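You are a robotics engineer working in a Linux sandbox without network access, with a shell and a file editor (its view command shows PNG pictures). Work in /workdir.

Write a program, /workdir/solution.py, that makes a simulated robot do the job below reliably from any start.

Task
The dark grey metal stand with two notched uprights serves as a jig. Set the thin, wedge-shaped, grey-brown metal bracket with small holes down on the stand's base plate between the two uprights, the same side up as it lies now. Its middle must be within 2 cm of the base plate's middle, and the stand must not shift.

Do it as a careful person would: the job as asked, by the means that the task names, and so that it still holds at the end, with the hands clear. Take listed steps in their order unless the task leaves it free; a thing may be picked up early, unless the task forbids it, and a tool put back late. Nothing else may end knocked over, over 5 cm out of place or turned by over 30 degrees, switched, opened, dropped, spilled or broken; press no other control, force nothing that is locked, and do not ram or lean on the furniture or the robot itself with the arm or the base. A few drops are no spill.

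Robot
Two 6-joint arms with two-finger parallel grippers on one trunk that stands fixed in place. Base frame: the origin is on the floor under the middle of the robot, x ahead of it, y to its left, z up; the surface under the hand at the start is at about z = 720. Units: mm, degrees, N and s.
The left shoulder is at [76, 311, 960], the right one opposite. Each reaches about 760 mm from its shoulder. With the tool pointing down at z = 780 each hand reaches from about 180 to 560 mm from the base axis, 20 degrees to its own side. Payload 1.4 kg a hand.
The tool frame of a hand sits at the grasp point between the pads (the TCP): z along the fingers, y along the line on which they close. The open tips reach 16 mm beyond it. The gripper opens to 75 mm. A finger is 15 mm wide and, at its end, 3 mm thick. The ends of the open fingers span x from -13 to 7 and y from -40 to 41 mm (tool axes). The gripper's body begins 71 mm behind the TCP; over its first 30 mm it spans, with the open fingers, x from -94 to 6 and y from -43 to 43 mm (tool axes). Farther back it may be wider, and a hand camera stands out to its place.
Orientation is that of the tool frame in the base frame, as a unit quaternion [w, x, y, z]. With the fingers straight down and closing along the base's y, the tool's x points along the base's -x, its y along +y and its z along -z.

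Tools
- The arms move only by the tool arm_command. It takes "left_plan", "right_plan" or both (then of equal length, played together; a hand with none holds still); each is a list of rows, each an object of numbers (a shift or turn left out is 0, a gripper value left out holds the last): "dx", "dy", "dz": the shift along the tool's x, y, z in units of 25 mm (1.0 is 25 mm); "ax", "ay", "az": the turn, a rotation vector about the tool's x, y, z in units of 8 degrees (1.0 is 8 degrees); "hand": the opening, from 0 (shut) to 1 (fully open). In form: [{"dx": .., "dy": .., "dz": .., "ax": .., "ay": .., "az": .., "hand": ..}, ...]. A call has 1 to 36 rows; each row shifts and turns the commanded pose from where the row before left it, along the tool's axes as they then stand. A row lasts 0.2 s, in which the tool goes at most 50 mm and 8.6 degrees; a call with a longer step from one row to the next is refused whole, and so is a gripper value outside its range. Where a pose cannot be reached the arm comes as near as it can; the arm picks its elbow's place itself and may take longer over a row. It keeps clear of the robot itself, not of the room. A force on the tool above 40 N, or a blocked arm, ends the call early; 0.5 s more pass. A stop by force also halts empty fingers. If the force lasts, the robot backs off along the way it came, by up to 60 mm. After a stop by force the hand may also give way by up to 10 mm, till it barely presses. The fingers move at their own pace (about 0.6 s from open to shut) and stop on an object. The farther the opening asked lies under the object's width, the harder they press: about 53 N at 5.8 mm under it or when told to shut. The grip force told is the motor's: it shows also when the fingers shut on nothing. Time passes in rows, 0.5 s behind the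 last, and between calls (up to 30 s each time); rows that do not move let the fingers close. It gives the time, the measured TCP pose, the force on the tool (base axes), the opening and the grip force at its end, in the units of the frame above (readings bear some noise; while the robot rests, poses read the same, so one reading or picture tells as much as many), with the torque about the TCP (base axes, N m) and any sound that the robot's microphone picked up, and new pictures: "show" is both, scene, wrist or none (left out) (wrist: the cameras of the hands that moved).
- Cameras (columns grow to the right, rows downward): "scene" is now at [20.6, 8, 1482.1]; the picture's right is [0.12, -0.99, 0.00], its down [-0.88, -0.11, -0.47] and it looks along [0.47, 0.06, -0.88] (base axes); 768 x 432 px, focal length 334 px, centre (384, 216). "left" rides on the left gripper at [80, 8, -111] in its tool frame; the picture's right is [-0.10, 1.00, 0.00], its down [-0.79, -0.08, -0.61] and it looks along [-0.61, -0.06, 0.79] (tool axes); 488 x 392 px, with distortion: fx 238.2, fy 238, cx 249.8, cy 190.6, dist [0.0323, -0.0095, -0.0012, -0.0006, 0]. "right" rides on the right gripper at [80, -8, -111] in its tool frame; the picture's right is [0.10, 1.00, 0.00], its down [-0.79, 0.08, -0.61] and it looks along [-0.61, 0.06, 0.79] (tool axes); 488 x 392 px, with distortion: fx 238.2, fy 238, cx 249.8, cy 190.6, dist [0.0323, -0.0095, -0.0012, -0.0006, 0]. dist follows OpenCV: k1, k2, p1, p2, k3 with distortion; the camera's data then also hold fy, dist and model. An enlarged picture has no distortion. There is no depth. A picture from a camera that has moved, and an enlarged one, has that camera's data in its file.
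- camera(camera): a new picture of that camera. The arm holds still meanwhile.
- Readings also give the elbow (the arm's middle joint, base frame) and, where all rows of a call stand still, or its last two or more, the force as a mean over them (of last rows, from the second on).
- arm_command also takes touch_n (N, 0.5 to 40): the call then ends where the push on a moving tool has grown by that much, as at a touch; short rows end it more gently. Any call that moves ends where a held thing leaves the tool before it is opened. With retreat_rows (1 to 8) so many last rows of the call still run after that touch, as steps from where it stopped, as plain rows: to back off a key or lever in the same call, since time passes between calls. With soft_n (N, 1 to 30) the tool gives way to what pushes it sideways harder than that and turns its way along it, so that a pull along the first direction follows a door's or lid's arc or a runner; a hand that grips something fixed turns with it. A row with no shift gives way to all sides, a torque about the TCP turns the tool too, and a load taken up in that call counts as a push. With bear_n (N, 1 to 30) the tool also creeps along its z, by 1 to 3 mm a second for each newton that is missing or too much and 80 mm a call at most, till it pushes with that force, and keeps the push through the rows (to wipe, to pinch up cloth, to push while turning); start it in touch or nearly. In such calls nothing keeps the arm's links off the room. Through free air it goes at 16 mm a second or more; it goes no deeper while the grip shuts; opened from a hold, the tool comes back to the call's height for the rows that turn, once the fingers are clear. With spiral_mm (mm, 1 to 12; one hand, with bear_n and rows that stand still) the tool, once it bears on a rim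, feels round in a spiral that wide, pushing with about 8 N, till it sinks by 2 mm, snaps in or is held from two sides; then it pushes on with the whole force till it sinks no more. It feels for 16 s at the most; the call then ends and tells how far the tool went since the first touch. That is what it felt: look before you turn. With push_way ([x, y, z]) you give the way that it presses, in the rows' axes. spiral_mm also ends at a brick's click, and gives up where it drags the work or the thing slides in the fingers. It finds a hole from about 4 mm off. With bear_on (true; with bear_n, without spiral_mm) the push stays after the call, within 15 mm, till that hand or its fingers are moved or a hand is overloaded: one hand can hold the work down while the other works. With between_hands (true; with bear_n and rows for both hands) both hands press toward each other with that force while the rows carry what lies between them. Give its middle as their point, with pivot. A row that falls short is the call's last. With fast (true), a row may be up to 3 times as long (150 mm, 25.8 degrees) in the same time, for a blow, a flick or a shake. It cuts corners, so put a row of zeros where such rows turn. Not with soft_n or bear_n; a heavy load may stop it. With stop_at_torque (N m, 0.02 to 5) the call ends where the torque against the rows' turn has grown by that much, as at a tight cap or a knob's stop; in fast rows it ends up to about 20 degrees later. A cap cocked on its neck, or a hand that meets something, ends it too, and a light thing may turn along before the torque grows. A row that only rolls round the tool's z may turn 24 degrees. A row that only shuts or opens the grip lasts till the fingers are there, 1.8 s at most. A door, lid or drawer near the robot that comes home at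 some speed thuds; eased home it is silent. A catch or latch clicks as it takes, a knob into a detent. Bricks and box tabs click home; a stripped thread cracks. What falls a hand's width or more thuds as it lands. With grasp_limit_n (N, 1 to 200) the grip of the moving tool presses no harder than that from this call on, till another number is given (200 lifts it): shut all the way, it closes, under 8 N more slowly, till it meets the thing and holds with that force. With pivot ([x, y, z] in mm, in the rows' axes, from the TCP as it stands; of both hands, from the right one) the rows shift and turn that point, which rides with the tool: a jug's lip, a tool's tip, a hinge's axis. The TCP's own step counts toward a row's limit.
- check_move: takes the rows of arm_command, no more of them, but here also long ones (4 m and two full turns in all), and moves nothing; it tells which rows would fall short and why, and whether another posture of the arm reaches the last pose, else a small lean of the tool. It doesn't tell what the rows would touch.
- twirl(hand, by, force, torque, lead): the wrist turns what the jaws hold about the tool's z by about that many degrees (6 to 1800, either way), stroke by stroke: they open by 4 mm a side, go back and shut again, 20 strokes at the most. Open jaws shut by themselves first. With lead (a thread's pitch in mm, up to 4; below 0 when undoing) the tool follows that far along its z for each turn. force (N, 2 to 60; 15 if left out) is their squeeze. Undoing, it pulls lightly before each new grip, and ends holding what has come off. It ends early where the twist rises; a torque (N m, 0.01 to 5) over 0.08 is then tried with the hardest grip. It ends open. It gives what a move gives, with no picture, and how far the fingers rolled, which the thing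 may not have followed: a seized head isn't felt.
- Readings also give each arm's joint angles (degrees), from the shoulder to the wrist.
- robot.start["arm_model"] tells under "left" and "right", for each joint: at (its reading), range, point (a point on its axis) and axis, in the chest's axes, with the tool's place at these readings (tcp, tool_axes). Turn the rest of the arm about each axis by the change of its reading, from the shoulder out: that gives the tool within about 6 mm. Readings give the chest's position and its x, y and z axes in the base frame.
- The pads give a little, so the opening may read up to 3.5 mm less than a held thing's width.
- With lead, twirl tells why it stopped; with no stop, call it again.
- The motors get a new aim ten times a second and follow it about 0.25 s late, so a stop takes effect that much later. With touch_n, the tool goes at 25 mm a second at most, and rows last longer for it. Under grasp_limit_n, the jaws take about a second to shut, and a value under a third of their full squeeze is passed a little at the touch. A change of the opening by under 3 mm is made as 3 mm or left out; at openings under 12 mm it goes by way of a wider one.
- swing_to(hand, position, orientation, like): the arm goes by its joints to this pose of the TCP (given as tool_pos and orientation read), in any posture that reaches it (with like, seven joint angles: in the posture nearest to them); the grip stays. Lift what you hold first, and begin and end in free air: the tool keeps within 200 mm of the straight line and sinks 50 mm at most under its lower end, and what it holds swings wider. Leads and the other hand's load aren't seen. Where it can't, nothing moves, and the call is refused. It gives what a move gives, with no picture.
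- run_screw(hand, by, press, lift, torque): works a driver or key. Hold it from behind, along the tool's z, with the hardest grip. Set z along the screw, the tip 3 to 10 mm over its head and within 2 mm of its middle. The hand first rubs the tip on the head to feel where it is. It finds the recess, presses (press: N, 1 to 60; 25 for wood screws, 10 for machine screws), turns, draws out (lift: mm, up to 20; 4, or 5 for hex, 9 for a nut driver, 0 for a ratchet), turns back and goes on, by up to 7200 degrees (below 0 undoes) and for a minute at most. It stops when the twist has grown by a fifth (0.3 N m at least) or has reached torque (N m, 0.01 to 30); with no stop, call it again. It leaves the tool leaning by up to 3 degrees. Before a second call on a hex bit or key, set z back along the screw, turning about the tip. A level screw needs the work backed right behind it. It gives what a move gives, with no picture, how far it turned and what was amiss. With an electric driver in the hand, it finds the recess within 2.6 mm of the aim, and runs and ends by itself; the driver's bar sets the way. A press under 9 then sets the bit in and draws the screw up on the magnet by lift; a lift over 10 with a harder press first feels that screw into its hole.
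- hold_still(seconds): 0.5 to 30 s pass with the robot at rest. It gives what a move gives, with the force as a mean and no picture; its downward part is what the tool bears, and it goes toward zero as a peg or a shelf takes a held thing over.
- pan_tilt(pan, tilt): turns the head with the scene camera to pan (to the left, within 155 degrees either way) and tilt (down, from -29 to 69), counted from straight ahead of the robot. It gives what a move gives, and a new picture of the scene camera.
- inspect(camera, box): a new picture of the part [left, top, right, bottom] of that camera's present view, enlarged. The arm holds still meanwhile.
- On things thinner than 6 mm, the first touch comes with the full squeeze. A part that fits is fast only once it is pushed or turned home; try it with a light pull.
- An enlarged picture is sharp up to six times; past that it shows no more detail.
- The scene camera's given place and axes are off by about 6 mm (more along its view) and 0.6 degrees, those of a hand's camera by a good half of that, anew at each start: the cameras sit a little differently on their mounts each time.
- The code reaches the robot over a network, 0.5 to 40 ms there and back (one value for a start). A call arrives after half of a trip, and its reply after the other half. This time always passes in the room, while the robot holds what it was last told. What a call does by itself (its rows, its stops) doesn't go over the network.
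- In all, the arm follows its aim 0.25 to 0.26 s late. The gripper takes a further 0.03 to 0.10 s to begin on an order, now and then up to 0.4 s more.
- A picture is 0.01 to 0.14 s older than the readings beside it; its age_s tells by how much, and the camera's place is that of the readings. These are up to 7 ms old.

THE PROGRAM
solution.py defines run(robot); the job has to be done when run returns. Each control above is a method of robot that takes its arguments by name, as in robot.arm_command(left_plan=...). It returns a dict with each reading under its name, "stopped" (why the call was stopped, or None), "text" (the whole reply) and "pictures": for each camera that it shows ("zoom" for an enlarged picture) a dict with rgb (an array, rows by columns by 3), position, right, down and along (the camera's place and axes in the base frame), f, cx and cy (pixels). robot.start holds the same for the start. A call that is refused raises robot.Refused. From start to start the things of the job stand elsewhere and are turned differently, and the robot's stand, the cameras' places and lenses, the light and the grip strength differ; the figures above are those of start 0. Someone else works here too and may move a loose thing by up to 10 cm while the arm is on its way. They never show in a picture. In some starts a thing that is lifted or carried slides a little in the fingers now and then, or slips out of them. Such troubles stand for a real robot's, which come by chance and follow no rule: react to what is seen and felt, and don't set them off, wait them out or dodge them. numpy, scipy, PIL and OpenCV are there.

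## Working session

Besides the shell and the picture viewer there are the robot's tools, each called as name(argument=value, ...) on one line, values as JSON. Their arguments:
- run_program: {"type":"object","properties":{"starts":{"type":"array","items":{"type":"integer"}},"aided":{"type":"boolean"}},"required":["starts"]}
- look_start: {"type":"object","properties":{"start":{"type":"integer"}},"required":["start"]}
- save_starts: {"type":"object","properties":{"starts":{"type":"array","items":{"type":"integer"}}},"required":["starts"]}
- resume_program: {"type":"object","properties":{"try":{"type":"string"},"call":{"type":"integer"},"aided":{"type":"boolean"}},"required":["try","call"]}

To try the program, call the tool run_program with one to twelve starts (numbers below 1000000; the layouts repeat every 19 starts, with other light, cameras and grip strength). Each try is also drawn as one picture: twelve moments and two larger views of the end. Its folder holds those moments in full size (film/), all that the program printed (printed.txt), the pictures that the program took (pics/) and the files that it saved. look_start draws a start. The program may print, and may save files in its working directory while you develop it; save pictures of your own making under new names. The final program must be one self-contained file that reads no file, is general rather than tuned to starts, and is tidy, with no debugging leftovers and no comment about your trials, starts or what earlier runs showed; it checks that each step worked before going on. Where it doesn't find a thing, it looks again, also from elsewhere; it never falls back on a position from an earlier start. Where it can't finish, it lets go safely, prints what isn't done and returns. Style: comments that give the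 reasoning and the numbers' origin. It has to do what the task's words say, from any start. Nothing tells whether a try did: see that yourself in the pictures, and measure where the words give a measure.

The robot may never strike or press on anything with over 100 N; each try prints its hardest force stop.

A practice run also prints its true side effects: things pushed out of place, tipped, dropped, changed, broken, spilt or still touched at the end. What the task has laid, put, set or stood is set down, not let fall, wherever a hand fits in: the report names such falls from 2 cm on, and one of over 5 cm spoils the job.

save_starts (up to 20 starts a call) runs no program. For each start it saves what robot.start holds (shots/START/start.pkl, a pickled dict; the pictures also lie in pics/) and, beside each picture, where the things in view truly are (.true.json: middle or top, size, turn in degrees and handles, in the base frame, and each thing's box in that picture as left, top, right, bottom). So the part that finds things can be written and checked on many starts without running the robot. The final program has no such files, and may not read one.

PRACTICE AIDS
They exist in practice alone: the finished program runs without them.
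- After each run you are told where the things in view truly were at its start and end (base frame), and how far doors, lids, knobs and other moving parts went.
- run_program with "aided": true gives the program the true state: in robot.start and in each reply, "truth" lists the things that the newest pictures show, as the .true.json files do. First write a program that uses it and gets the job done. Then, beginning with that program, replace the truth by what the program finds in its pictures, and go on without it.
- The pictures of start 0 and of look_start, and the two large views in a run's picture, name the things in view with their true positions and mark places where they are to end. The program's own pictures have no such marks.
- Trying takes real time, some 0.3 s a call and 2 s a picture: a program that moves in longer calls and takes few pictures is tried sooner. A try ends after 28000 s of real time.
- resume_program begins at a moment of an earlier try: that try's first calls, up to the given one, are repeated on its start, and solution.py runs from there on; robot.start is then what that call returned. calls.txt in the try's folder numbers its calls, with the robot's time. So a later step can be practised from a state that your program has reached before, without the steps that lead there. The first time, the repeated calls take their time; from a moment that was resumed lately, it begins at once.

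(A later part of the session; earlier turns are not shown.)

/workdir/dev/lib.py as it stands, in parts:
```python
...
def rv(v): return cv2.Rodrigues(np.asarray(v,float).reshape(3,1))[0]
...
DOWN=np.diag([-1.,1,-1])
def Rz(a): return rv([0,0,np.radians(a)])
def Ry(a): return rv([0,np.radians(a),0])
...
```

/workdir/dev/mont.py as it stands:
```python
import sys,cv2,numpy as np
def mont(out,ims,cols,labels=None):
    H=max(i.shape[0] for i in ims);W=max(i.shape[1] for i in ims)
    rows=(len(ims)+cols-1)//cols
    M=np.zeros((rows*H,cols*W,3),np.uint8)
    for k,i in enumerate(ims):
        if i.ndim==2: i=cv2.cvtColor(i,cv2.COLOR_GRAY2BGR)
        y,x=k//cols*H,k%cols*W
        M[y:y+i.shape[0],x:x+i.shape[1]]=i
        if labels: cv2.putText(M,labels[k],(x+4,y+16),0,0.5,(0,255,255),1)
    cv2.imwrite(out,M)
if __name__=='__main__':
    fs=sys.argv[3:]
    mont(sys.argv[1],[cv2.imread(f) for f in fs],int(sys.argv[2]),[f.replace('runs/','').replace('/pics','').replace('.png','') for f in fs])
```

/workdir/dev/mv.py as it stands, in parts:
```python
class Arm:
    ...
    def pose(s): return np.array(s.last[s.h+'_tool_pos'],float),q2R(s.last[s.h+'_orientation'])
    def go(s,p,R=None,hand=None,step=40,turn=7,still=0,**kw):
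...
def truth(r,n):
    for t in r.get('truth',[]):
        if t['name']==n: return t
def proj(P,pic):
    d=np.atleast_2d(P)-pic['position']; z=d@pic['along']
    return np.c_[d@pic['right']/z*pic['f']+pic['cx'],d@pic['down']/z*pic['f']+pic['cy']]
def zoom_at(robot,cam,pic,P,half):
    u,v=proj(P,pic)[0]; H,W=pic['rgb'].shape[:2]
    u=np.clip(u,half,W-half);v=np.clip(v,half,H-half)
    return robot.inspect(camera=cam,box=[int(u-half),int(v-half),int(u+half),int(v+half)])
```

run_program(starts=[4], aided=true)

```text
start 4: the program ran to its end; ended at 27 s after 20 calls; force stops 0; side effects: none; picture: runs/003_start4/film.png
truly, at the start (base frame, mm): bent shield plate middle [490.0, -5.0, 722.0], turned -135.0 degrees; soldering iron rest middle [321.0, -154.0, 753.0], turned -45.0 degrees; solder sucker plunger middle [447.0, -295.0, 730.0], slid to -0.0 (shut 0.0, open 36.0); red meter probe middle [387.0, -378.0, 727.0], turned -135.0 degrees; blue solder sucker middle [524.0, -218.0, 730.0], turned -135.0 degrees; black meter probe middle [415.0, -406.0, 727.0], turned -135.0 degrees; block battery middle [608.0, -240.0, 744.0], turned -125.0 degrees; red test lead middle [438.0, -472.0, 725.0]; small flux brush middle [619.0, -97.0, 724.0], turned -133.0 degrees
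truly, at the end (base frame, mm): bent shield plate middle [490.0, -5.0, 722.0], turned -135.0 degrees; soldering iron rest middle [321.0, -154.0, 753.0], turned -45.0 degrees; blue solder sucker middle [524.0, -218.0, 730.0], turned -135.0 degrees; small flux brush middle [619.0, -97.0, 724.0], turned -133.0 degrees; flux tin lid middle [658.0, -134.0, 739.0], turned -135.0 degrees; tin of flux paste middle [658.0, -134.0, 730.0], turned -135.0 degrees; solder sucker plunger middle [447.0, -295.0, 730.0], slid to -0.0 (shut 0.0, open 36.0); red meter probe middle [387.0, -378.0, 727.0], turned -135.0 degrees; blackened glass fuse middle [774.0, -25.0, 737.0], turned -105.0 degrees; steel parts dish middle [774.0, -11.0, 741.0], turned -135.0 degrees; black meter probe middle [415.0, -406.0, 727.0], turned -135.0 degrees; teal multimeter middle [615.0, -375.0, 741.0], turned -135.0 degrees; red test lead middle [438.0, -472.0, 725.0]
truly, parts that move: solder sucker plunger slides from 0 (shut) to 36 (open) mm: -0 at the start, -0 to -0 on the way, -0 at the end; solder sucker release button slides from 0 (shut) to 3 (open) mm: -0 at the start, -0 to -0 on the way, -0 at the end; multimeter dial turns from 0 (shut) to 180 (open) degrees: 0 at the start, 0 to 0 on the way, 0 at the end; red strip switch turns from -12 (shut) to 12 (open) degrees: -12 at the start, -12 to -12 on the way, -12 at the end
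right cmd [400. -40. 850.] err [ 0.7 -2.7  3.6] [0.23 0.11 0.  ] F [-8.8, -7.2, -1.6] w 75.0 q [33.7, 47.4, 0.0, 66.6, 66.0, 89.8, 33.7] None
left cmd [330. 130. 900.] err [-2.2  3.3  0.5] [0.35 0.28 0.47] F [1.0, 0.6, 0.7] w 75.0 q [30.2, 5.5, 0.0, 116.6, 42.5, 77.6, -37.7] None
right cmd [400. -40. 850.] err [ 1.2 -0.8  4.2] [ 0.23 -0.34 -0.23] F [-1.9, -2.4, 1.7] w 0.0 q [33.9, 47.5, 0.0, 66.3, 65.9, 90.0, 34.1] None
left cmd [290. 420. 990.] err [ 0.6  1.1 -0.6] [ 0.11 -0.23 -0.34] F [-4.1, -2.6, -2.4] w 75.0 q [-23.8, 5.7, 0.0, 96.4, 77.5, 90.0, -24.1] None
right cmd [450. -45. 842.] err [-1.3  1.  -4.7] [-0.75  0.41  0.13] F [5.8, 5.1, -0.6] w 75.0 q [33.8, 36.0, 0.0, 90.8, 29.1, 91.9, 3.2] None
right cmd [502.5   2.5 761. ] err [-3.2 -3.7  4.1] [-0.17  0.08  0.13] F [-6.4, -5.4, 0.7] w 75.0 q [34.5, 56.6, 0.0, 71.3, 27.4, 91.9, 4.0] None
right cmd [450. -45. 842.] err [ 2.1  2.8 -1.4] [ 0.   -0.48  0.01] F [5.3, 3.7, -0.4] w 75.0 q [33.6, 35.6, 0.0, 91.0, 28.1, 91.7, 3.2] None
right cmd [450. -45. 842.] err [-0.9  0.4  3. ] [-0.28 -0.38  0.69] F [-8.5, -3.4, -0.8] w 75.0 q [28.3, 51.4, 0.0, 61.2, 67.1, 90.4, 72.5] None
right cmd [512.5 -27.5 767.5] err [3.1 0.3 9.7] [ 0.73 -0.73  0.1 ] F [-10.1, -6.1, 1.3] w 75.0 q [29.3, 74.7, 0.0, 30.6, 70.9, 99.3, 74.0] None
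right cmd [450. -45. 842.] err [-1.9 -0.6 -8.8] [-0.    0.81  0.11] F [6.7, 4.3, -1.4] w 75.0 q [31.3, 49.6, 0.0, 66.3, 62.6, 99.2, 76.0] None
right cmd [450. -45. 842.] err [ 0.7 -2.7 -6.9] [-0.78  0.5  -0.43] F [-2.7, -1.8, -1.4] w 75.0 q [37.7, 55.5, 0.0, 56.2, 69.2, 90.3, -61.9] None
right cmd [490.   22.5 767.5] err [ 0.1 -5.9 12.8] [-0.47 -1.07 -0.08] F [-2.0, -3.3, 2.0] w 75.0 q [38.1, 81.7, 0.0, 15.9, 77.1, 82.3, -61.5] None
right cmd [450. -45. 842.] err [-6.8 -5.9 -4.1] [-1.72  0.29 -0.1 ] F [4.1, 4.0, -2.1] w 75.0 q [35.1, 47.9, 0.0, 68.2, 60.8, 82.2, -64.5] None
```

```bash
cd /workdir; P=runs/003_start4/pics; ls $P/*.png; python3 dev/mont.py v/b.png 3 $P/004_left.png $P/005_zoom.png $P/007_zoom.png $P/011_zoom.png $P/015_zoom.png $P/019_zoom.png
```

```text
runs/003_start4/pics/000_left.png
runs/003_start4/pics/000_right.png
runs/003_start4/pics/000_scene.png
runs/003_start4/pics/001_scene.png
runs/003_start4/pics/002_zoom.png
runs/003_start4/pics/004_left.png
runs/003_start4/pics/004_scene.png
runs/003_start4/pics/005_zoom.png
runs/003_start4/pics/007_zoom.png
runs/003_start4/pics/011_right.png
runs/003_start4/pics/012_zoom.png
runs/003_start4/pics/016_right.png
runs/003_start4/pics/017_zoom.png
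runs/003_start4/pics/021_right.png
runs/003_start4/pics/022_zoom.png[ WARN:0@0.026] global loadsave.cpp:275 findDecoder imread_('runs/003_start4/pics/011_zoom.png'): can't open/read file: check file path/integrity
[ WARN:0@0.027] global loadsave.cpp:275 findDecoder imread_('runs/003_start4/pics/015_zoom.png'): can't open/read file: check file path/integrity
[ WARN:0@0.027] global loadsave.cpp:275 findDecoder imread_('runs/003_start4/pics/019_zoom.png'): can't open/read file: check file path/integrity
Traceback (most recent call last):
  File "/workdir/dev/mont.py", line 14, in <module>
    mont(sys.argv[1],[cv2.imread(f) for f in fs],int(sys.argv[2]),[f.replace('runs/','').replace('/pics','').replace('.png','') for f in fs])
    ~~~~^^^^^^^^^^^^^^^^^^^^^^^^^^^^^^^^^^^^^^^^^^^^^^^^^^^^^^^^^^^^^^^^^^^^^^^^^^^^^^^^^^^^^^^^^^^^^^^^^^^^^^^^^^^^^^^^^^^^^^^^^^^^^^^^^^^^^
  File "/workdir/dev/mont.py", line 3, in mont
    H=max(i.shape[0] for i in ims);W=max(i.shape[1] for i in ims)
  File "/workdir/dev/mont.py", line 3, in <genexpr>
    H=max(i.shape[0] for i in ims);W=max(i.shape[1] for i in ims)
          ^^^^^^^
AttributeError: 'NoneType' object has no attribute 'shape'
```

View /workdir/v/b.png

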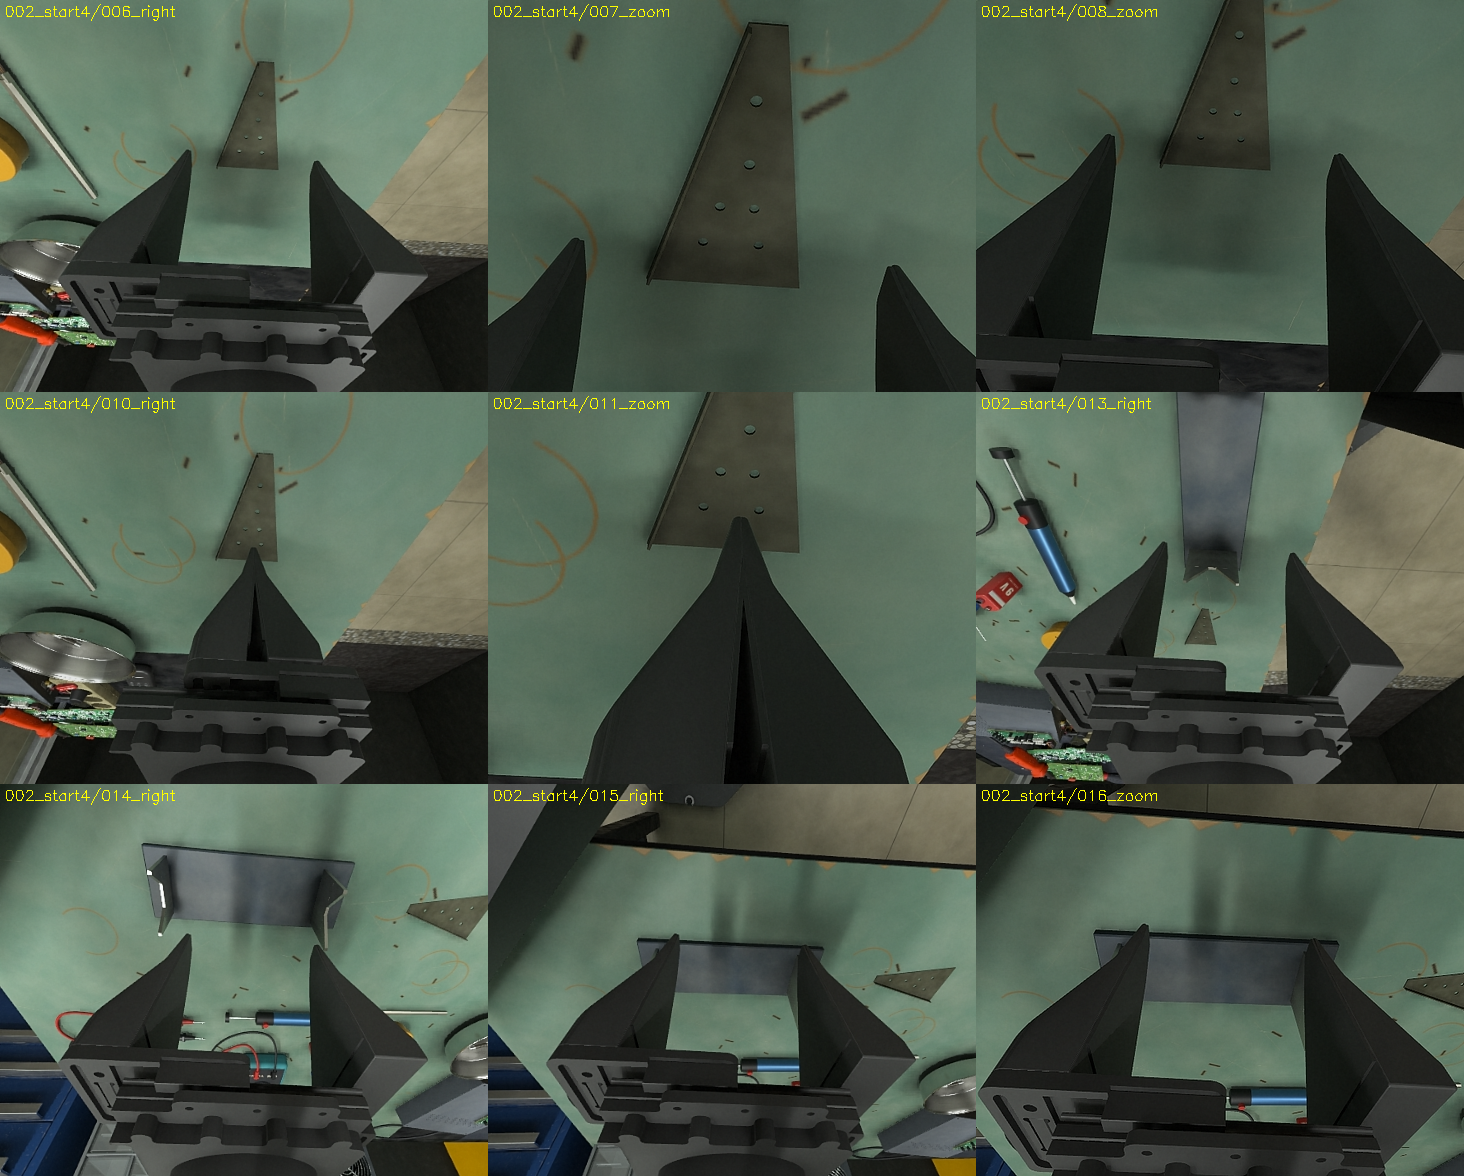

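```bash
cd /workdir; P=runs/003_start4/pics; python3 dev/mont.py v/b.png 3 $P/004_left.png $P/005_zoom.png $P/007_zoom.png $P/012_zoom.png $P/017_zoom.png $P/022_zoom.png
```

```text
(no output)
```

View /workdir/v/b.png

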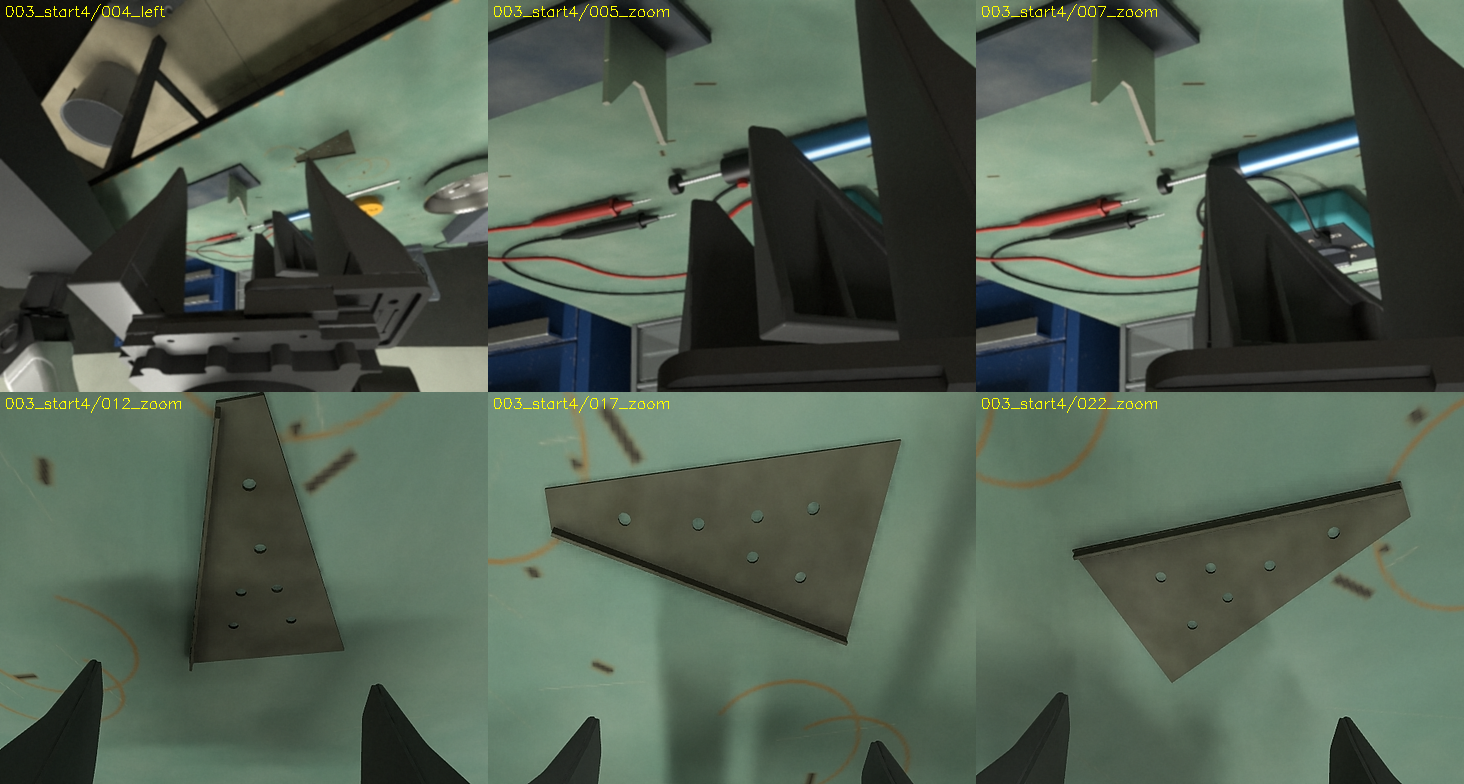

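```bash
cd /workdir/dev; cat > t2.py <<'EOF'
from lib import *
import json
from scipy.optimize import least_squares
exec(open('mv.py').read())
def load(p):
    d=json.load(open(p+'.json')); d={k:(np.array(v) if isinstance(v,list) else v) for k,v in d.items()}; d['rgb']=cv2.imread(p+'.png')[:,:,::-1]; return d
# points: 0 tipfree 1 widefree 2..7 holes(tip, second, mid free, mid lip, wide free, wide lip) 8 liptop tip 9 liptop wide
obs={'003_start4/pics/012_zoom':{0:(264,2),1:(344,258),2:(249,92),3:(260,156),4:(277,197),5:(241,201),6:(291,228),7:(233,234),9:(191,278),8:(217,26)},
'003_start4/pics/017_zoom':{0:(57,98),1:(412,49),2:(137,127),3:(210,132),4:(269,124),5:(264,165),6:(325,116),7:(312,185),8:(65,143),9:(358,252)},
'003_start4/pics/022_zoom':{0:(434,124),1:(196,290),2:(357,140),3:(294,173),4:(252,205),5:(235,176),6:(216,233),7:(185,185),8:(426,96),9:(99,166)},
'002_start4/pics/002_zoom':{0:(470,271),1:(311,206),2:(444,243),3:(413,223),4:(385,210),5:(398,195),6:(359,201),7:(382,175),8:(480,257),9:(377,130)}}
pics={k:load('../runs/'+k) for k in obs}
Rb=Rz(-135); c=np.array([490,-5,720.])
X0=np.array([[45,-5,1],[-45,-28,1],[20,0,1],[0,0,1],[-15,-7,1],[-15,7,1],[-30,-10,1],[-30,10,1],[45,5,5],[-45,28,5]],float)
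def unp(x):
    X=X0.copy(); X[:,:2]+=x[:20].reshape(10,2); X[8:,2]+=x[20]; return X
def res(x):
    X=unp(x); W=X@Rb.T+c; r=[]
    for i,(k,o) in enumerate(obs.items()):
        p=dict(pics[k]); e=x[21+6*i:27+6*i]; Q=rv(e[:3]/57.3)
        p['position']=p['position']+e[3:]
        for a in ['right','down','along']: p[a]=Q@p[a]
        for j,uv in o.items(): r+=list(proj(W[j],p)[0]-np.array(uv)-.5)
        r+=list(e[:3]/(4 if i<3 else .5))+list(e[3:]/(10 if i<3 else 5))
    r+=[(X[0,0]-45)*5,(X[1,0]+45)*5,(X[1,1]+X[9,1])*5,(X[0,1]+X[8,1])*1]
    return r
o=least_squares(res,np.zeros(45)); print(unp(o.x)); print(o.x[21:].reshape(-1,6)); print(np.abs(o.fun).max(),o.fun.std())
# stand
p=load('../runs/003_start4/pics/002_zoom')
cv2.imwrite('../v/a.png',cv2.resize(p['rgb'][:,:,::-1],None,fx=2,fy=2,interpolation=cv2.INTER_CUBIC))
EOF
python3 t2.py
```

```text
[[ 45.    -6.61   1.  ]
 [-44.99 -27.68   1.  ]
 [ 24.34  -1.43   1.  ]
 [  4.17  -2.32   1.  ]
 [-12.01  -6.06   1.  ]
 [-12.44   5.12   1.  ]
 [-26.94  -9.81   1.  ]
 [-27.66   9.58   1.  ]
 [ 43.81   3.32   4.72]
 [-46.51  27.81   4.72]]
[[ 1.69 -0.65  1.89  3.56 -6.99  3.62]
 [-0.67 -1.67  0.84  2.78  1.54  4.79]
 [ 1.41  0.22  1.82 11.05  3.58  2.44]
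 [-0.63  0.25  2.47  3.97  1.1   1.61]]
4.931403750070663 0.8455824470711361
```

View /workdir/v/a.png

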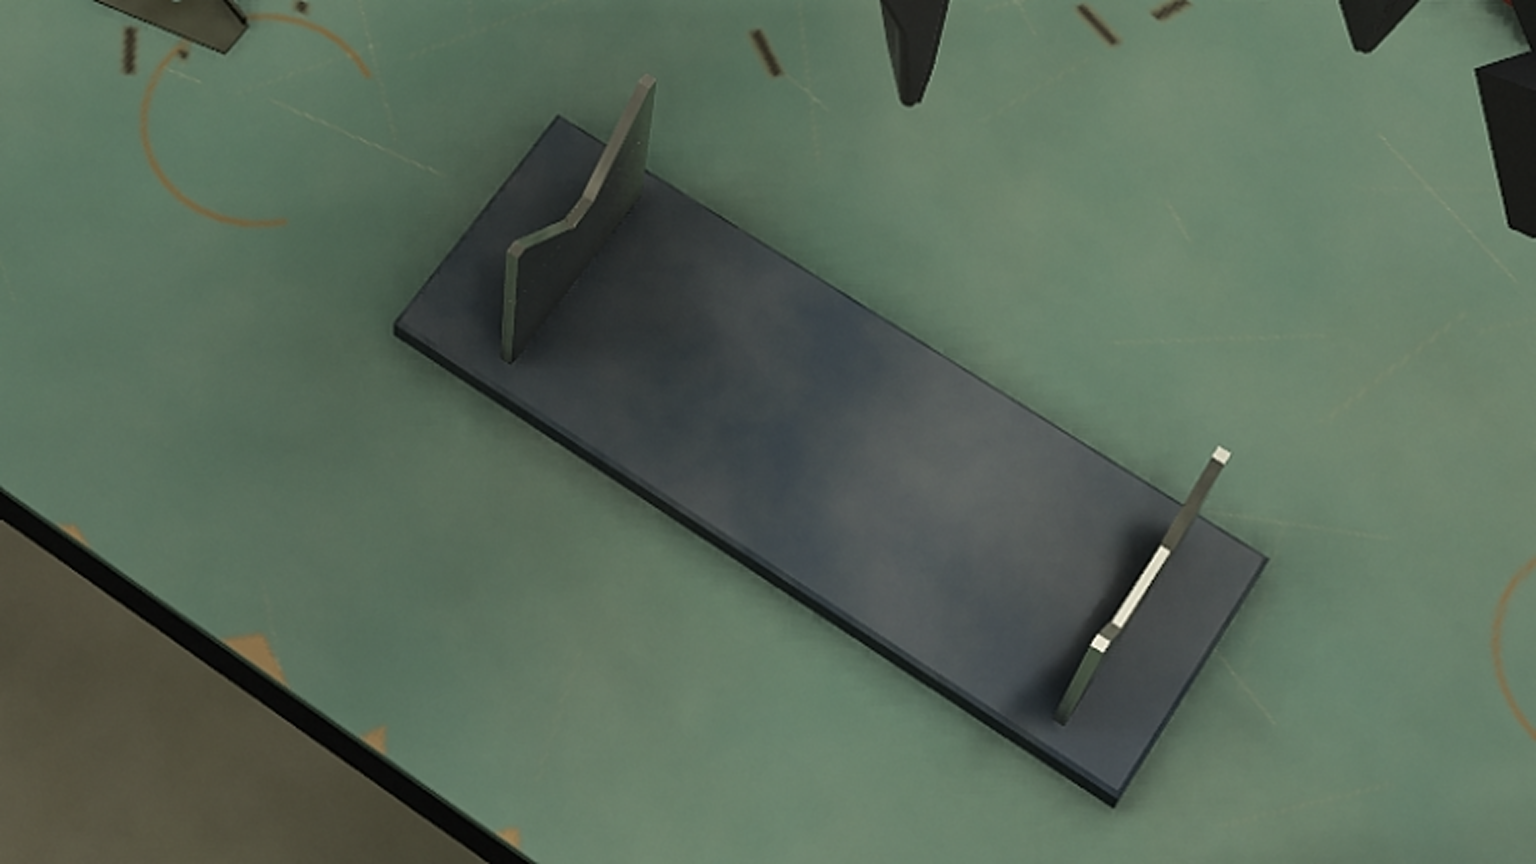

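```bash
cd /workdir/dev; cat >> lib.py <<'EOF'
def load(p):
    import json
    d=json.load(open(p+'.json')); d={k:(np.array(v) if isinstance(v,list) else v) for k,v in d.items()}; d['rgb']=np.ascontiguousarray(cv2.imread(p+'.png')[:,:,::-1]); return d
EOF
cat > t3.py <<'EOF'
from lib import *
from scipy.optimize import least_squares
exec(open('mv.py').read())
p0=load('../runs/003_start4/pics/002_zoom')
Rb=Rz(45); c=np.array([321,-154,720.])
def model(x):
    t,u,w,h1,h2,n1,n2,nw=x[6:]
    return np.array([[100,-35,t],[100,35,t],[-100,35,t],[-100,-35,t],[100,35,0],[-100,35,0],[u,w,t],[u,w-2,h1],[u,-w+2,h1],[u,0,n1],[-u,w,t],[-u,w-2,h2],[-u,-w+2,h2],[-u,nw,n2],[-u,-nw,n2]])
uv=np.array([(558,117),(396,323),(1113,793),(1268,558),(396,335),(1115,806),(509,362),(514,248),(647,79),(578,210),(1061,722),(1099,644),(1221,455),(1116,624),(1165,549)])/2
def res(x):
    p=dict(p0); Q=rv(x[:3]/57.3); p['position']=p['position']+x[3:6]
    for a in ['right','down','along']: p[a]=Q@p[a]
    return np.r_[(proj(model(x)@Rb.T+c,p)-uv).ravel(),x[:3]/.6,x[3:6]/6]
o=least_squares(res,np.r_[np.zeros(6),8,80,30,67,55,40,40,10]); print(o.x,o.fun)
EOF
python3 t3.py
```

```text
[-1.08  1.13  0.16 14.14 28.74  6.59  6.35 77.18 28.65 64.87 56.56 40.01 32.81 11.03] [ 3.66  0.17  4.1   1.26  5.9   3.26  1.52  1.48  3.79  0.55  2.02  0.73 -6.16 -2.61 -0.09 -0.35 -2.09 -0.06 -2.98 -0.45 -4.72 -0.89  0.35 -0.96 -1.61  0.06
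 -1.55 -0.95 -2.14 -1.32 -1.8   1.88  0.26  2.36  4.79  1.1 ]
```

```bash
cd /workdir/dev; cat >> mv.py <<'EOF'
def backproj(uv,pic,z):
    uv=np.atleast_2d(uv).astype(float)
    d=np.outer((uv[:,0]-pic['cx'])/pic['f'],pic['right'])+np.outer((uv[:,1]-pic['cy'])/pic['f'],pic['down'])+pic['along']
    return pic['position']+d*((z-pic['position'][2])/d[:,2])[:,None]
EOF
cat >> t3.py <<'EOF'
print((backproj(uv[:4],p0,728)-c)@Rb)
print({k:v for k,v in p0.items() if k!='rgb'})
p1=load('../runs/003_start4/pics/001_scene');print({k:v for k,v in p1.items() if k!='rgb'})
p1=load('../runs/002_start4/pics/002_zoom');print((backproj([(470,271),(311,206),(480,257),(377,130)],p1,721)-[490,-5,720])@Rz(-135))
EOF
python3 t3.py
```

```text
[-1.08  1.13  0.16 14.14 28.74  6.59  6.35 77.18 28.65 64.87 56.56 40.01 32.81 11.03] [ 3.66  0.17  4.1   1.26  5.9   3.26  1.52  1.48  3.79  0.55  2.02  0.73 -6.16 -2.61 -0.09 -0.35 -2.09 -0.06 -2.98 -0.45 -4.72 -0.89  0.35 -0.96 -1.61  0.06
 -1.55 -0.95 -2.14 -1.32 -1.8   1.88  0.26  2.36  4.79  1.1 ]
[[  90.23  -43.98    8.  ]
 [  90.88   25.39    8.  ]
 [-107.38   27.57    8.  ]
 [-109.55  -42.13    8.  ]]
{'position': array([  22.5,  -12. , 1484.5]), 'right': array([-0.17, -0.99,  0.  ]), 'down': array([-0.85,  0.15, -0.5 ]), 'along': array([ 0.49, -0.09, -0.87]), 'f': 1720.3, 'cx': 198.9, 'cy': 6.2, 'age_s': 0.051}
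{'position': array([  22.5,  -12. , 1484.5]), 'right': array([-0.17, -0.99,  0.  ]), 'down': array([-0.85,  0.15, -0.5 ]), 'along': array([ 0.49, -0.09, -0.87]), 'f': 278.7, 'cx': 384.0, 'cy': 216.0, 'age_s': 0.031}
[[ 53.66   0.09   1.  ]
 [-37.14 -16.15   1.  ]
 [ 52.97   9.63   1.  ]
 [-38.34  41.08   1.  ]]
```

```bash
cd /workdir; cat > dev/e3.py <<'EOF'
def run(robot):
    A=Arm(robot,'right')
    t=truth(robot.start,'bent shield plate'); s=truth(robot.start,'soldering iron rest')
    b=np.array(t['centre'][:2]+[720.]); g=np.array(s['centre'][:2]+[728.]); Rb=Rz(t['yaw'])
    robot.pan_tilt(pan=-10,tilt=60)
    lip=b+Rb@[-5,17,0]
    R=Rz(t['yaw']+166)@Ry(-20)@DOWN
    tip=R@[5,0,16]
    A.go(lip-tip+[-20,-20,100],R,hand=.4)
    r=A.go(lip-tip+[0,0,30],R,show='wrist')
    for h in [15,10,5,0,-4,-8,-12]:
        r=A.go(lip-tip+[0,0,h],R,still=2,show='wrist')
        print('   tip z',(A.pose()[0]+A.pose()[1]@[5,0,16])[2],truth(r,'bent shield plate'))
    z=zoom_at(robot,'right',r['pictures']['right'],A.pose()[0]+tip,70)
    r=A.go(A.p,R,hand=0,still=4,show='wrist'); print(r['right_grip_force'],truth(r,'bent shield plate'))
    z=zoom_at(robot,'right',r['pictures']['right'],A.pose()[0]+tip,70)
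    r=A.go(lip-tip+[0,0,25],R,step=10,show='both'); print(r['text'],truth(r,'bent shield plate'))
    z=zoom_at(robot,'right',r['pictures']['right'],A.pose()[0]+tip,70)
    r=A.go(lip-tip+[-20,-20,100],R,step=20,show='both'); print(truth(r,'bent shield plate'))
    z=zoom_at(robot,'right',r['pictures']['right'],A.pose()[0]+tip,70)
    lip2=g+Rb@[-5,17,0]
    r=A.go(lip2-tip+[0,0,100],R,step=20,show='both'); print(truth(r,'bent shield plate'))
    z=zoom_at(robot,'right',r['pictures']['right'],A.pose()[0]+tip,70)
    for h in [40,20,10,5,0,-4]:
        r=A.go(lip2-tip+[0,0,h],R,step=10,still=2,show='both')
        print('   tip z',(A.pose()[0]+A.pose()[1]@[5,0,16])[2],truth(r,'bent shield plate'))
    r=A.go(A.p,R,hand=.2,still=4,show='wrist'); print(truth(r,'bent shield plate'))
    r=A.go(lip2-tip+[0,0,100],R,step=20,show='both'); print(truth(r,'bent shield plate'),truth(r,'soldering iron rest'))
EOF
cat dev/lib.py dev/mv.py dev/e3.py > solution.py
```

```text
(no output)
```

run_program(starts=[4], aided=true)

```text
start 4: the program ran to its end; ended at 31 s after 27 calls; force stops 0; side effects: none; picture: runs/004_start4/film.png
truly, at the start (base frame, mm): bent shield plate middle [490.0, -5.0, 722.0], turned -135.0 degrees; soldering iron rest middle [321.0, -154.0, 753.0], turned -45.0 degrees; solder sucker plunger middle [447.0, -295.0, 730.0], slid to -0.0 (shut 0.0, open 36.0); red meter probe middle [387.0, -378.0, 727.0], turned -135.0 degrees; blue solder sucker middle [524.0, -218.0, 730.0], turned -135.0 degrees; black meter probe middle [415.0, -406.0, 727.0], turned -135.0 degrees; block battery middle [608.0, -240.0, 744.0], turned -125.0 degrees; red test lead middle [438.0, -472.0, 725.0]; small flux brush middle [619.0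, -97.0, 724.0], turned -133.0 degrees
truly, at the end (base frame, mm): bent shield plate middle [319.0, -155.0, 730.0], turned -132.0 degrees; soldering iron rest middle [321.0, -154.0, 753.0], turned -45.0 degrees; solder sucker release button middle [483.0, -259.0, 743.0], slid to -0.0 (shut 0.0, open 3.0); solder sucker plunger middle [447.0, -295.0, 730.0], slid to -0.0 (shut 0.0, open 36.0); blue solder sucker middle [524.0, -218.0, 730.0], turned -135.0 degrees; red meter probe middle [387.0, -378.0, 727.0], turned -135.0 degrees; black meter probe middle [415.0, -406.0, 727.0], turned -135.0 degrees; block battery middle [608.0, -240.0, 744.0], turned -125.0 degrees; small flux brush middle [619.0, -97.0, 724.0], turned -133.0 degrees; flux tin lid middle [658.0, -134.0, 739.0], turned -135.0 degrees; tin of flux paste middle [658.0, -134.0, 730.0], turned -135.0 degrees; red test lead middle [438.0, -472.0, 725.0]; multimeter dial middle [607.0, -367.0, 757.0], turned to 0.0 degrees (shut 0.0, open 180.0); teal multimeter middle [615.0, -375.0, 741.0], turned -135.0 degrees; black test lead middle [474.0, -489.0, 724.0]; reel of solder wire middle [705.0, -264.0, 737.0], turned -135.0 degrees
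truly, parts that move: solder sucker plunger slides from 0 (shut) to 36 (open) mm: -0 at the start, -0 to -0 on the way, -0 at the end; red strip switch turns from -12 (shut) to 12 (open) degrees: -12 at the start, -12 to -12 on the way, -12 at the end; solder sucker release button slides from 0 (shut) to 3 (open) mm: -0 at the start, -0 to -0 on the way, -0 at the end; multimeter dial turns from 0 (shut) to 180 (open) degrees: 0 at the start, 0 to 0 on the way, 0 at the end
late', 'centre': [319.0, -155.0, 774.0], 'size': [90.0, 56.0, 5.0], 'yaw': -132.0, 'tilt': 1, 'foot_top_z': [771.0, 777.0]}
right cmd [ 335.89 -162.88  764.75] err [1.71 1.38 3.45] [-0.28 -0.15  0.15] F [0.1, 1.1, 1.4] w 0.0 q [26.4, 20.6, 0.0, 134.8, 4.5, 88.7, -4.4] None
   tip z 751.4549346344505 {'name': 'bent shield plate', 'centre': [320.0, -154.0, 756.0], 'size': [90.0, 56.0, 5.0], 'yaw': -132.0, 'tilt': 0, 'foot_top_z': [753.0, 759.0]}
right cmd [ 335.89 -162.88  754.75] err [1.21 0.78 3.35] [-0.29 -0.04  0.04] F [-0.5, 1.5, 1.8] w 0.0 q [26.4, 22.6, 0.0, 135.4, 2.1, 88.6, -4.5] None
   tip z 741.3535010728691 {'name': 'bent shield plate', 'centre': [319.0, -155.0, 746.0], 'size': [90.0, 56.0, 5.0], 'yaw': -132.0, 'tilt': 1, 'foot_top_z': [743.0, 749.0]}
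right cmd [ 335.89 -162.88  749.75] err [1.31 0.48 2.95] [-0.29 -0.04  0.04] F [0.4, 0.9, 1.6] w 0.0 q [26.3, 23.8, 0.0, 135.6, 0.8, 88.6, -4.6] None
   tip z 735.9535010728691 {'name': 'bent shield plate', 'centre': [320.0, -155.0, 740.0], 'size': [90.0, 56.0, 5.0], 'yaw': -132.0, 'tilt': 1, 'foot_top_z': [737.0, 743.0]}
right cmd [ 335.89 -162.88  744.75] err [1.71 0.78 2.15] [-0.29 -0.04  0.04] F [0.2, 0.3, 1.6] w 0.0 q [26.3, 25.1, 0.0, 135.6, -0.6, 88.6, -4.6] None
   tip z 730.1535010728691 {'name': 'bent shield plate', 'centre': [320.0, -155.0, 735.0], 'size': [90.0, 56.0, 5.0], 'yaw': -132.0, 'tilt': 1, 'foot_top_z': [732.0, 738.0]}
right cmd [ 335.89 -162.88  740.75] err [0.91 0.28 2.85] [-0.29 -0.04  0.04] F [0.5, 1.2, 1.8] w 0.0 q [26.3, 25.6, 0.0, 136.0, -1.5, 88.6, -4.6] None
   tip z 726.8535010728691 {'name': 'bent shield plate', 'centre': [319.0, -155.0, 731.0], 'size': [90.0, 56.0, 5.0], 'yaw': -132.0, 'tilt': 1, 'foot_top_z': [728.0, 734.0]}
right cmd [ 335.89 -162.88  740.75] err [1.31 0.58 2.65] [-0.08 -0.36  0.08] F [-0.4, 0.8, 1.9] w 14.9 q [26.3, 25.6, 0.0, 136.1, -1.9, 88.7, -4.6] None
{'name': 'bent shield plate', 'centre': [319.0, -155.0, 730.0], 'size': [90.0, 56.0, 5.0], 'yaw': -132.0, 'tilt': 0, 'foot_top_z': [728.0, 733.0]}
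right cmd [ 335.89 -162.88  844.75] err [-1.79 -1.02 -3.65] [-0.54  0.38  0.13] F [-0.5, 0.6, -3.1] w 14.9 q [26.3, 8.1, 0.0, 129.1, 23.4, 88.6, -4.6] None
{'name': 'bent shield plate', 'centre': [319.0, -155.0, 730.0], 'size': [90.0, 56.0, 5.0], 'yaw': -132.0, 'tilt': 0, 'foot_top_z': [728.0, 733.0]} {'name': 'soldering iron rest', 'centre': [321.0, -154.0, 753.0], 'size': [70.0, 200.0, 67.0], 'yaw': -45.0, 'tilt': 0, 'foot_top_z': [720.0, 787.0]}
```

```bash
cd /workdir; cat runs/004_start4/printed.txt | sed "s/'name': 'bent shield plate', //; s/'size': [^]]*], //"; ls runs/004_start4/pics/*zoom.png
```

```text
right cmd [484.89 -33.88 836.75] err [-2.59 -2.02  3.25] [-0.27  0.36 -0.65] F [-8.6, -6.1, -1.0] w 29.6 q [32.1, 47.2, 0.0, 69.9, 43.4, 90.7, 1.6] None
right cmd [504.89 -13.88 766.75] err [-3.89 -3.52  2.95] [-0.38  0.42 -0.18] F [-9.2, -6.3, 1.6] w 29.6 q [32.7, 59.4, 0.0, 63.7, 37.5, 90.7, 1.7] None
right cmd [504.89 -13.88 751.75] err [-1.29 -1.92  5.25] [-0.14  0.   -0.15] F [-3.7, -2.1, 0.9] w 29.6 q [32.7, 61.0, 0.0, 63.7, 35.5, 90.7, 1.7] None
   tip z 740.253890521929 {'centre': [490.0, -5.0, 722.0], 'yaw': -135.0, 'tilt': 0, 'foot_top_z': [720.0, 725.0]}
right cmd [504.89 -13.88 746.75] err [-1.99 -2.22  3.65] [-0.38  0.42 -0.18] F [-3.9, -4.2, 0.7] w 29.6 q [32.7, 61.8, 0.0, 63.6, 35.1, 90.7, 1.7] None
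   tip z 733.6481160887471 {'centre': [490.0, -5.0, 722.0], 'yaw': -135.0, 'tilt': 0, 'foot_top_z': [720.0, 725.0]}
right cmd [504.89 -13.88 741.75] err [-0.99 -1.62  4.55] [-0.18  0.13 -0.18] F [-4.3, -2.3, 1.9] w 29.6 q [32.7, 62.3, 0.0, 63.6, 34.3, 90.7, 1.8] None
   tip z 729.5522341302556 {'centre': [490.0, -5.0, 722.0], 'yaw': -135.0, 'tilt': 0, 'foot_top_z': [720.0, 725.0]}
right cmd [504.89 -13.88 736.75] err [-1.19 -1.52  4.25] [-0.21  0.24 -0.17] F [-3.3, -1.6, 1.6] w 29.6 q [32.7, 63.0, 0.0, 63.5, 33.8, 90.7, 1.8] None
   tip z 724.250895147312 {'centre': [490.0, -5.0, 722.0], 'yaw': -135.0, 'tilt': 0, 'foot_top_z': [720.0, 725.0]}
right cmd [504.89 -13.88 732.75] err [-0.99 -1.52  4.85] [-0.34  0.32 -0.19] F [-4.4, -3.3, 1.8] w 29.6 q [32.8, 63.4, 0.0, 63.5, 33.4, 90.7, 1.8] None
   tip z 720.8493259838236 {'centre': [490.0, -5.0, 722.0], 'yaw': -135.0, 'tilt': 0, 'foot_top_z': [720.0, 725.0]}
right cmd [504.89 -13.88 728.75] err [ 0.21 -0.82  7.75] [-0.14  0.   -0.15] F [-5.0, -3.8, 1.7] w 29.6 q [32.7, 63.7, 0.0, 63.2, 33.2, 90.7, 1.8] None
   tip z 719.753890521929 {'centre': [490.0, -5.0, 722.0], 'yaw': -135.0, 'tilt': 0, 'foot_top_z': [720.0, 725.0]}
right cmd [504.89 -13.88 724.75] err [ 1.81  0.18 11.25] [ 0.06 -0.3  -0.15] F [-3.2, -3.0, 2.6] w 29.6 q [32.7, 63.8, 0.0, 63.3, 32.7, 90.7, 1.8] None
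   tip z 719.2588854309025 {'centre': [491.0, -5.0, 722.0], 'yaw': -135.0, 'tilt': 0, 'foot_top_z': [720.0, 725.0]}
right cmd [504.89 -13.88 724.75] err [ 3.41  1.58 11.55] [ 0.51 -0.66 -0.08] F [-0.6, -1.8, 1.5] w 0.0 q [32.7, 63.8, 0.0, 63.3, 32.1, 90.6, 1.7] None
55.3 {'centre': [491.0, -6.0, 723.0], 'yaw': -132.0, 'tilt': 0, 'foot_top_z': [720.0, 725.0]}
right cmd [504.89 -13.88 761.75] err [ -4.69  -4.12 -12.45] [-0.78  1.39 -0.07] F [1.3, 0.4, -2.5] w 0.0 q [32.7, 62.3, 0.0, 62.7, 36.6, 90.5, 1.7] None
time: 15.4
left_tool_pos: [288.4, 422.2, 993.9]
left_orientation: [-0.002, -0.001, 1.0, 0.004]
left_contact_force: [0.3, 0.2, -0.7]
left_ft_torque: [0.01, -0.02, 0.0]
left_width: 75.0
left_grip_force: 0.1
left_joint angles: [-23.9, 5.8, 0.0, 95.4, 78.8, 90.5, -23.8]
left_elbow: [103.0, 319.0, 1223.2]
right_tool_pos: [500.2, -18.0, 749.3]
right_orientation: [0.154, -0.263, 0.951, 0.043]
right_contact_force: [1.3, 0.4, -2.5]
right_ft_torque: [0.06, -0.04, -0.06]
right_width: 0.0
right_grip_force: 55.3
right_joint angles: [32.7, 62.3, 0.0, 62.7, 36.6, 90.5, 1.7]
right_elbow: [274.0, -162.9, 1083.1]
right joints allow a turn about the tool's z of: [120.0, -120.0]
chest position: [-0.1, 0.1, 960.1]
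chest axes: [[1.0, 0.0, 0.0], [0.0, 1.0, 0.0], [0.0, 0.0, 1.0]]
head pan, tilt: [-10.0, 59.9] {'centre': [482.0, -12.0, 735.0], 'yaw': -132.0, 'tilt': 3, 'foot_top_z': [730.0, 740.0]}
right cmd [484.89 -33.88 836.75] err [-0.09  2.28 -5.45] [-0.3   0.44  0.05] F [-2.4, -0.8, -0.8] w 0.0 q [32.3, 48.9, 0.0, 68.8, 42.8, 90.5, 1.2] None
{'centre': [466.0, -23.0, 817.0], 'yaw': -132.0, 'tilt': 1, 'foot_top_z': [814.0, 821.0]}
right cmd [ 335.89 -162.88  844.75] err [-0.79  0.28 -1.65] [-0.58  0.6   0.03] F [4.8, 2.7, -1.5] w 0.0 q [26.4, 8.3, 0.0, 128.3, 24.3, 88.7, -4.4] None
{'centre': [317.0, -155.0, 830.0], 'yaw': -132.0, 'tilt': 1, 'foot_top_z': [826.0, 834.0]}
right cmd [ 335.89 -162.88  784.75] err [1.01 0.88 1.95] [-0.26 -0.15  0.04] F [0.1, 0.5, 1.6] w 0.0 q [26.4, 17.0, 0.0, 133.9, 9.2, 88.7, -4.5] None
   tip z 769.9549804739235 {'centre': [319.0, -155.0, 774.0], 'yaw': -132.0, 'tilt': 1, 'foot_top_z': [771.0, 777.0]}
right cmd [ 335.89 -162.88  764.75] err [1.71 1.38 3.45] [-0.28 -0.15  0.15] F [0.1, 1.1, 1.4] w 0.0 q [26.4, 20.6, 0.0, 134.8, 4.5, 88.7, -4.4] None
   tip z 751.4549346344505 {'centre': [320.0, -154.0, 756.0], 'yaw': -132.0, 'tilt': 0, 'foot_top_z': [753.0, 759.0]}
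right cmd [ 335.89 -162.88  754.75] err [1.21 0.78 3.35] [-0.29 -0.04  0.04] F [-0.5, 1.5, 1.8] w 0.0 q [26.4, 22.6, 0.0, 135.4, 2.1, 88.6, -4.5] None
   tip z 741.3535010728691 {'centre': [319.0, -155.0, 746.0], 'yaw': -132.0, 'tilt': 1, 'foot_top_z': [743.0, 749.0]}
right cmd [ 335.89 -162.88  749.75] err [1.31 0.48 2.95] [-0.29 -0.04  0.04] F [0.4, 0.9, 1.6] w 0.0 q [26.3, 23.8, 0.0, 135.6, 0.8, 88.6, -4.6] None
   tip z 735.9535010728691 {'centre': [320.0, -155.0, 740.0], 'yaw': -132.0, 'tilt': 1, 'foot_top_z': [737.0, 743.0]}
right cmd [ 335.89 -162.88  744.75] err [1.71 0.78 2.15] [-0.29 -0.04  0.04] F [0.2, 0.3, 1.6] w 0.0 q [26.3, 25.1, 0.0, 135.6, -0.6, 88.6, -4.6] None
   tip z 730.1535010728691 {'centre': [320.0, -155.0, 735.0], 'yaw': -132.0, 'tilt': 1, 'foot_top_z': [732.0, 738.0]}
right cmd [ 335.89 -162.88  740.75] err [0.91 0.28 2.85] [-0.29 -0.04  0.04] F [0.5, 1.2, 1.8] w 0.0 q [26.3, 25.6, 0.0, 136.0, -1.5, 88.6, -4.6] None
   tip z 726.8535010728691 {'centre': [319.0, -155.0, 731.0], 'yaw': -132.0, 'tilt': 1, 'foot_top_z': [728.0, 734.0]}
right cmd [ 335.89 -162.88  740.75] err [1.31 0.58 2.65] [-0.08 -0.36  0.08] F [-0.4, 0.8, 1.9] w 14.9 q [26.3, 25.6, 0.0, 136.1, -1.9, 88.7, -4.6] None
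{'centre': [319.0, -155.0, 730.0], 'yaw': -132.0, 'tilt': 0, 'foot_top_z': [728.0, 733.0]}
right cmd [ 335.89 -162.88  844.75] err [-1.79 -1.02 -3.65] [-0.54  0.38  0.13] F [-0.5, 0.6, -3.1] w 14.9 q [26.3, 8.1, 0.0, 129.1, 23.4, 88.6, -4.6] None
{'centre': [319.0, -155.0, 730.0], 'yaw': -132.0, 'tilt': 0, 'foot_top_z': [728.0, 733.0]} {'name': 'soldering iron rest', 'centre': [321.0, -154.0, 753.0], 'size': [70.0, 200.0, 67.0], 'yaw': -45.0, 'tilt': 0, 'foot_top_z': [720.0, 787.0]}
runs/004_start4/pics/013_zoom.png
runs/004_start4/pics/015_zoom.png
runs/004_start4/pics/017_zoom.png
runs/004_start4/pics/019_zoom.png
runs/004_start4/pics/021_zoom.png
```

```bash
cd /workdir; P=runs/004_start4/pics; python3 dev/mont.py v/b.png 3 $P/003_right.png $P/011_zoom.png $P/013_zoom.png $P/015_zoom.png $P/017_zoom.png $P/019_zoom.png  $P/018_right.png $P/020_right.png $P/025_right.png 2>&1 | tail -1; ls $P | tr '\n' ' '
```

```text
AttributeError: 'NoneType' object has no attribute 'shape'
000_left.json 000_left.png 000_right.json 000_right.png 000_scene.json 000_scene.png 001_scene.json 001_scene.png 003_right.json 003_right.png 004_right.json 004_right.png 005_right.json 005_right.png 007_right.json 007_right.png 008_right.json 008_right.png 009_right.json 009_right.png 010_right.json 010_right.png 011_right.json 011_right.png 013_zoom.json 013_zoom.png 014_right.json 014_right.png 015_zoom.json 015_zoom.png 016_right.json 016_right.png 016_scene.json 016_scene.png 017_zoom.json 017_zoom.png 018_right.json 018_right.png 018_scene.json 018_scene.png 019_zoom.json 019_zoom.png 020_right.json 020_right.png 020_scene.json 020_scene.png 021_zoom.json 021_zoom.png 022_right.json 022_right.png 022_scene.json 022_scene.png 023_right.json 023_right.png 023_scene.json 023_scene.png 024_right.json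 024_right.png 024_scene.json 024_scene.png 025_right.json 025_right.png 025_scene.json 025_scene.png 026_right.json 026_right.png 026_scene.json 026_scene.png 027_right.json 027_right.png 027_scene.json 027_scene.png 028_right.json 028_right.png 029_right.json 029_right.png 029_scene.json 029_scene.png 
```

```bash
cd /workdir; P=runs/004_start4/pics; python3 dev/mont.py v/b.png 3 $P/003_right.png $P/013_zoom.png $P/015_zoom.png $P/017_zoom.png $P/019_zoom.png $P/021_zoom.png $P/023_right.png $P/028_right.png $P/029_right.png
```

```text
(no output)
```

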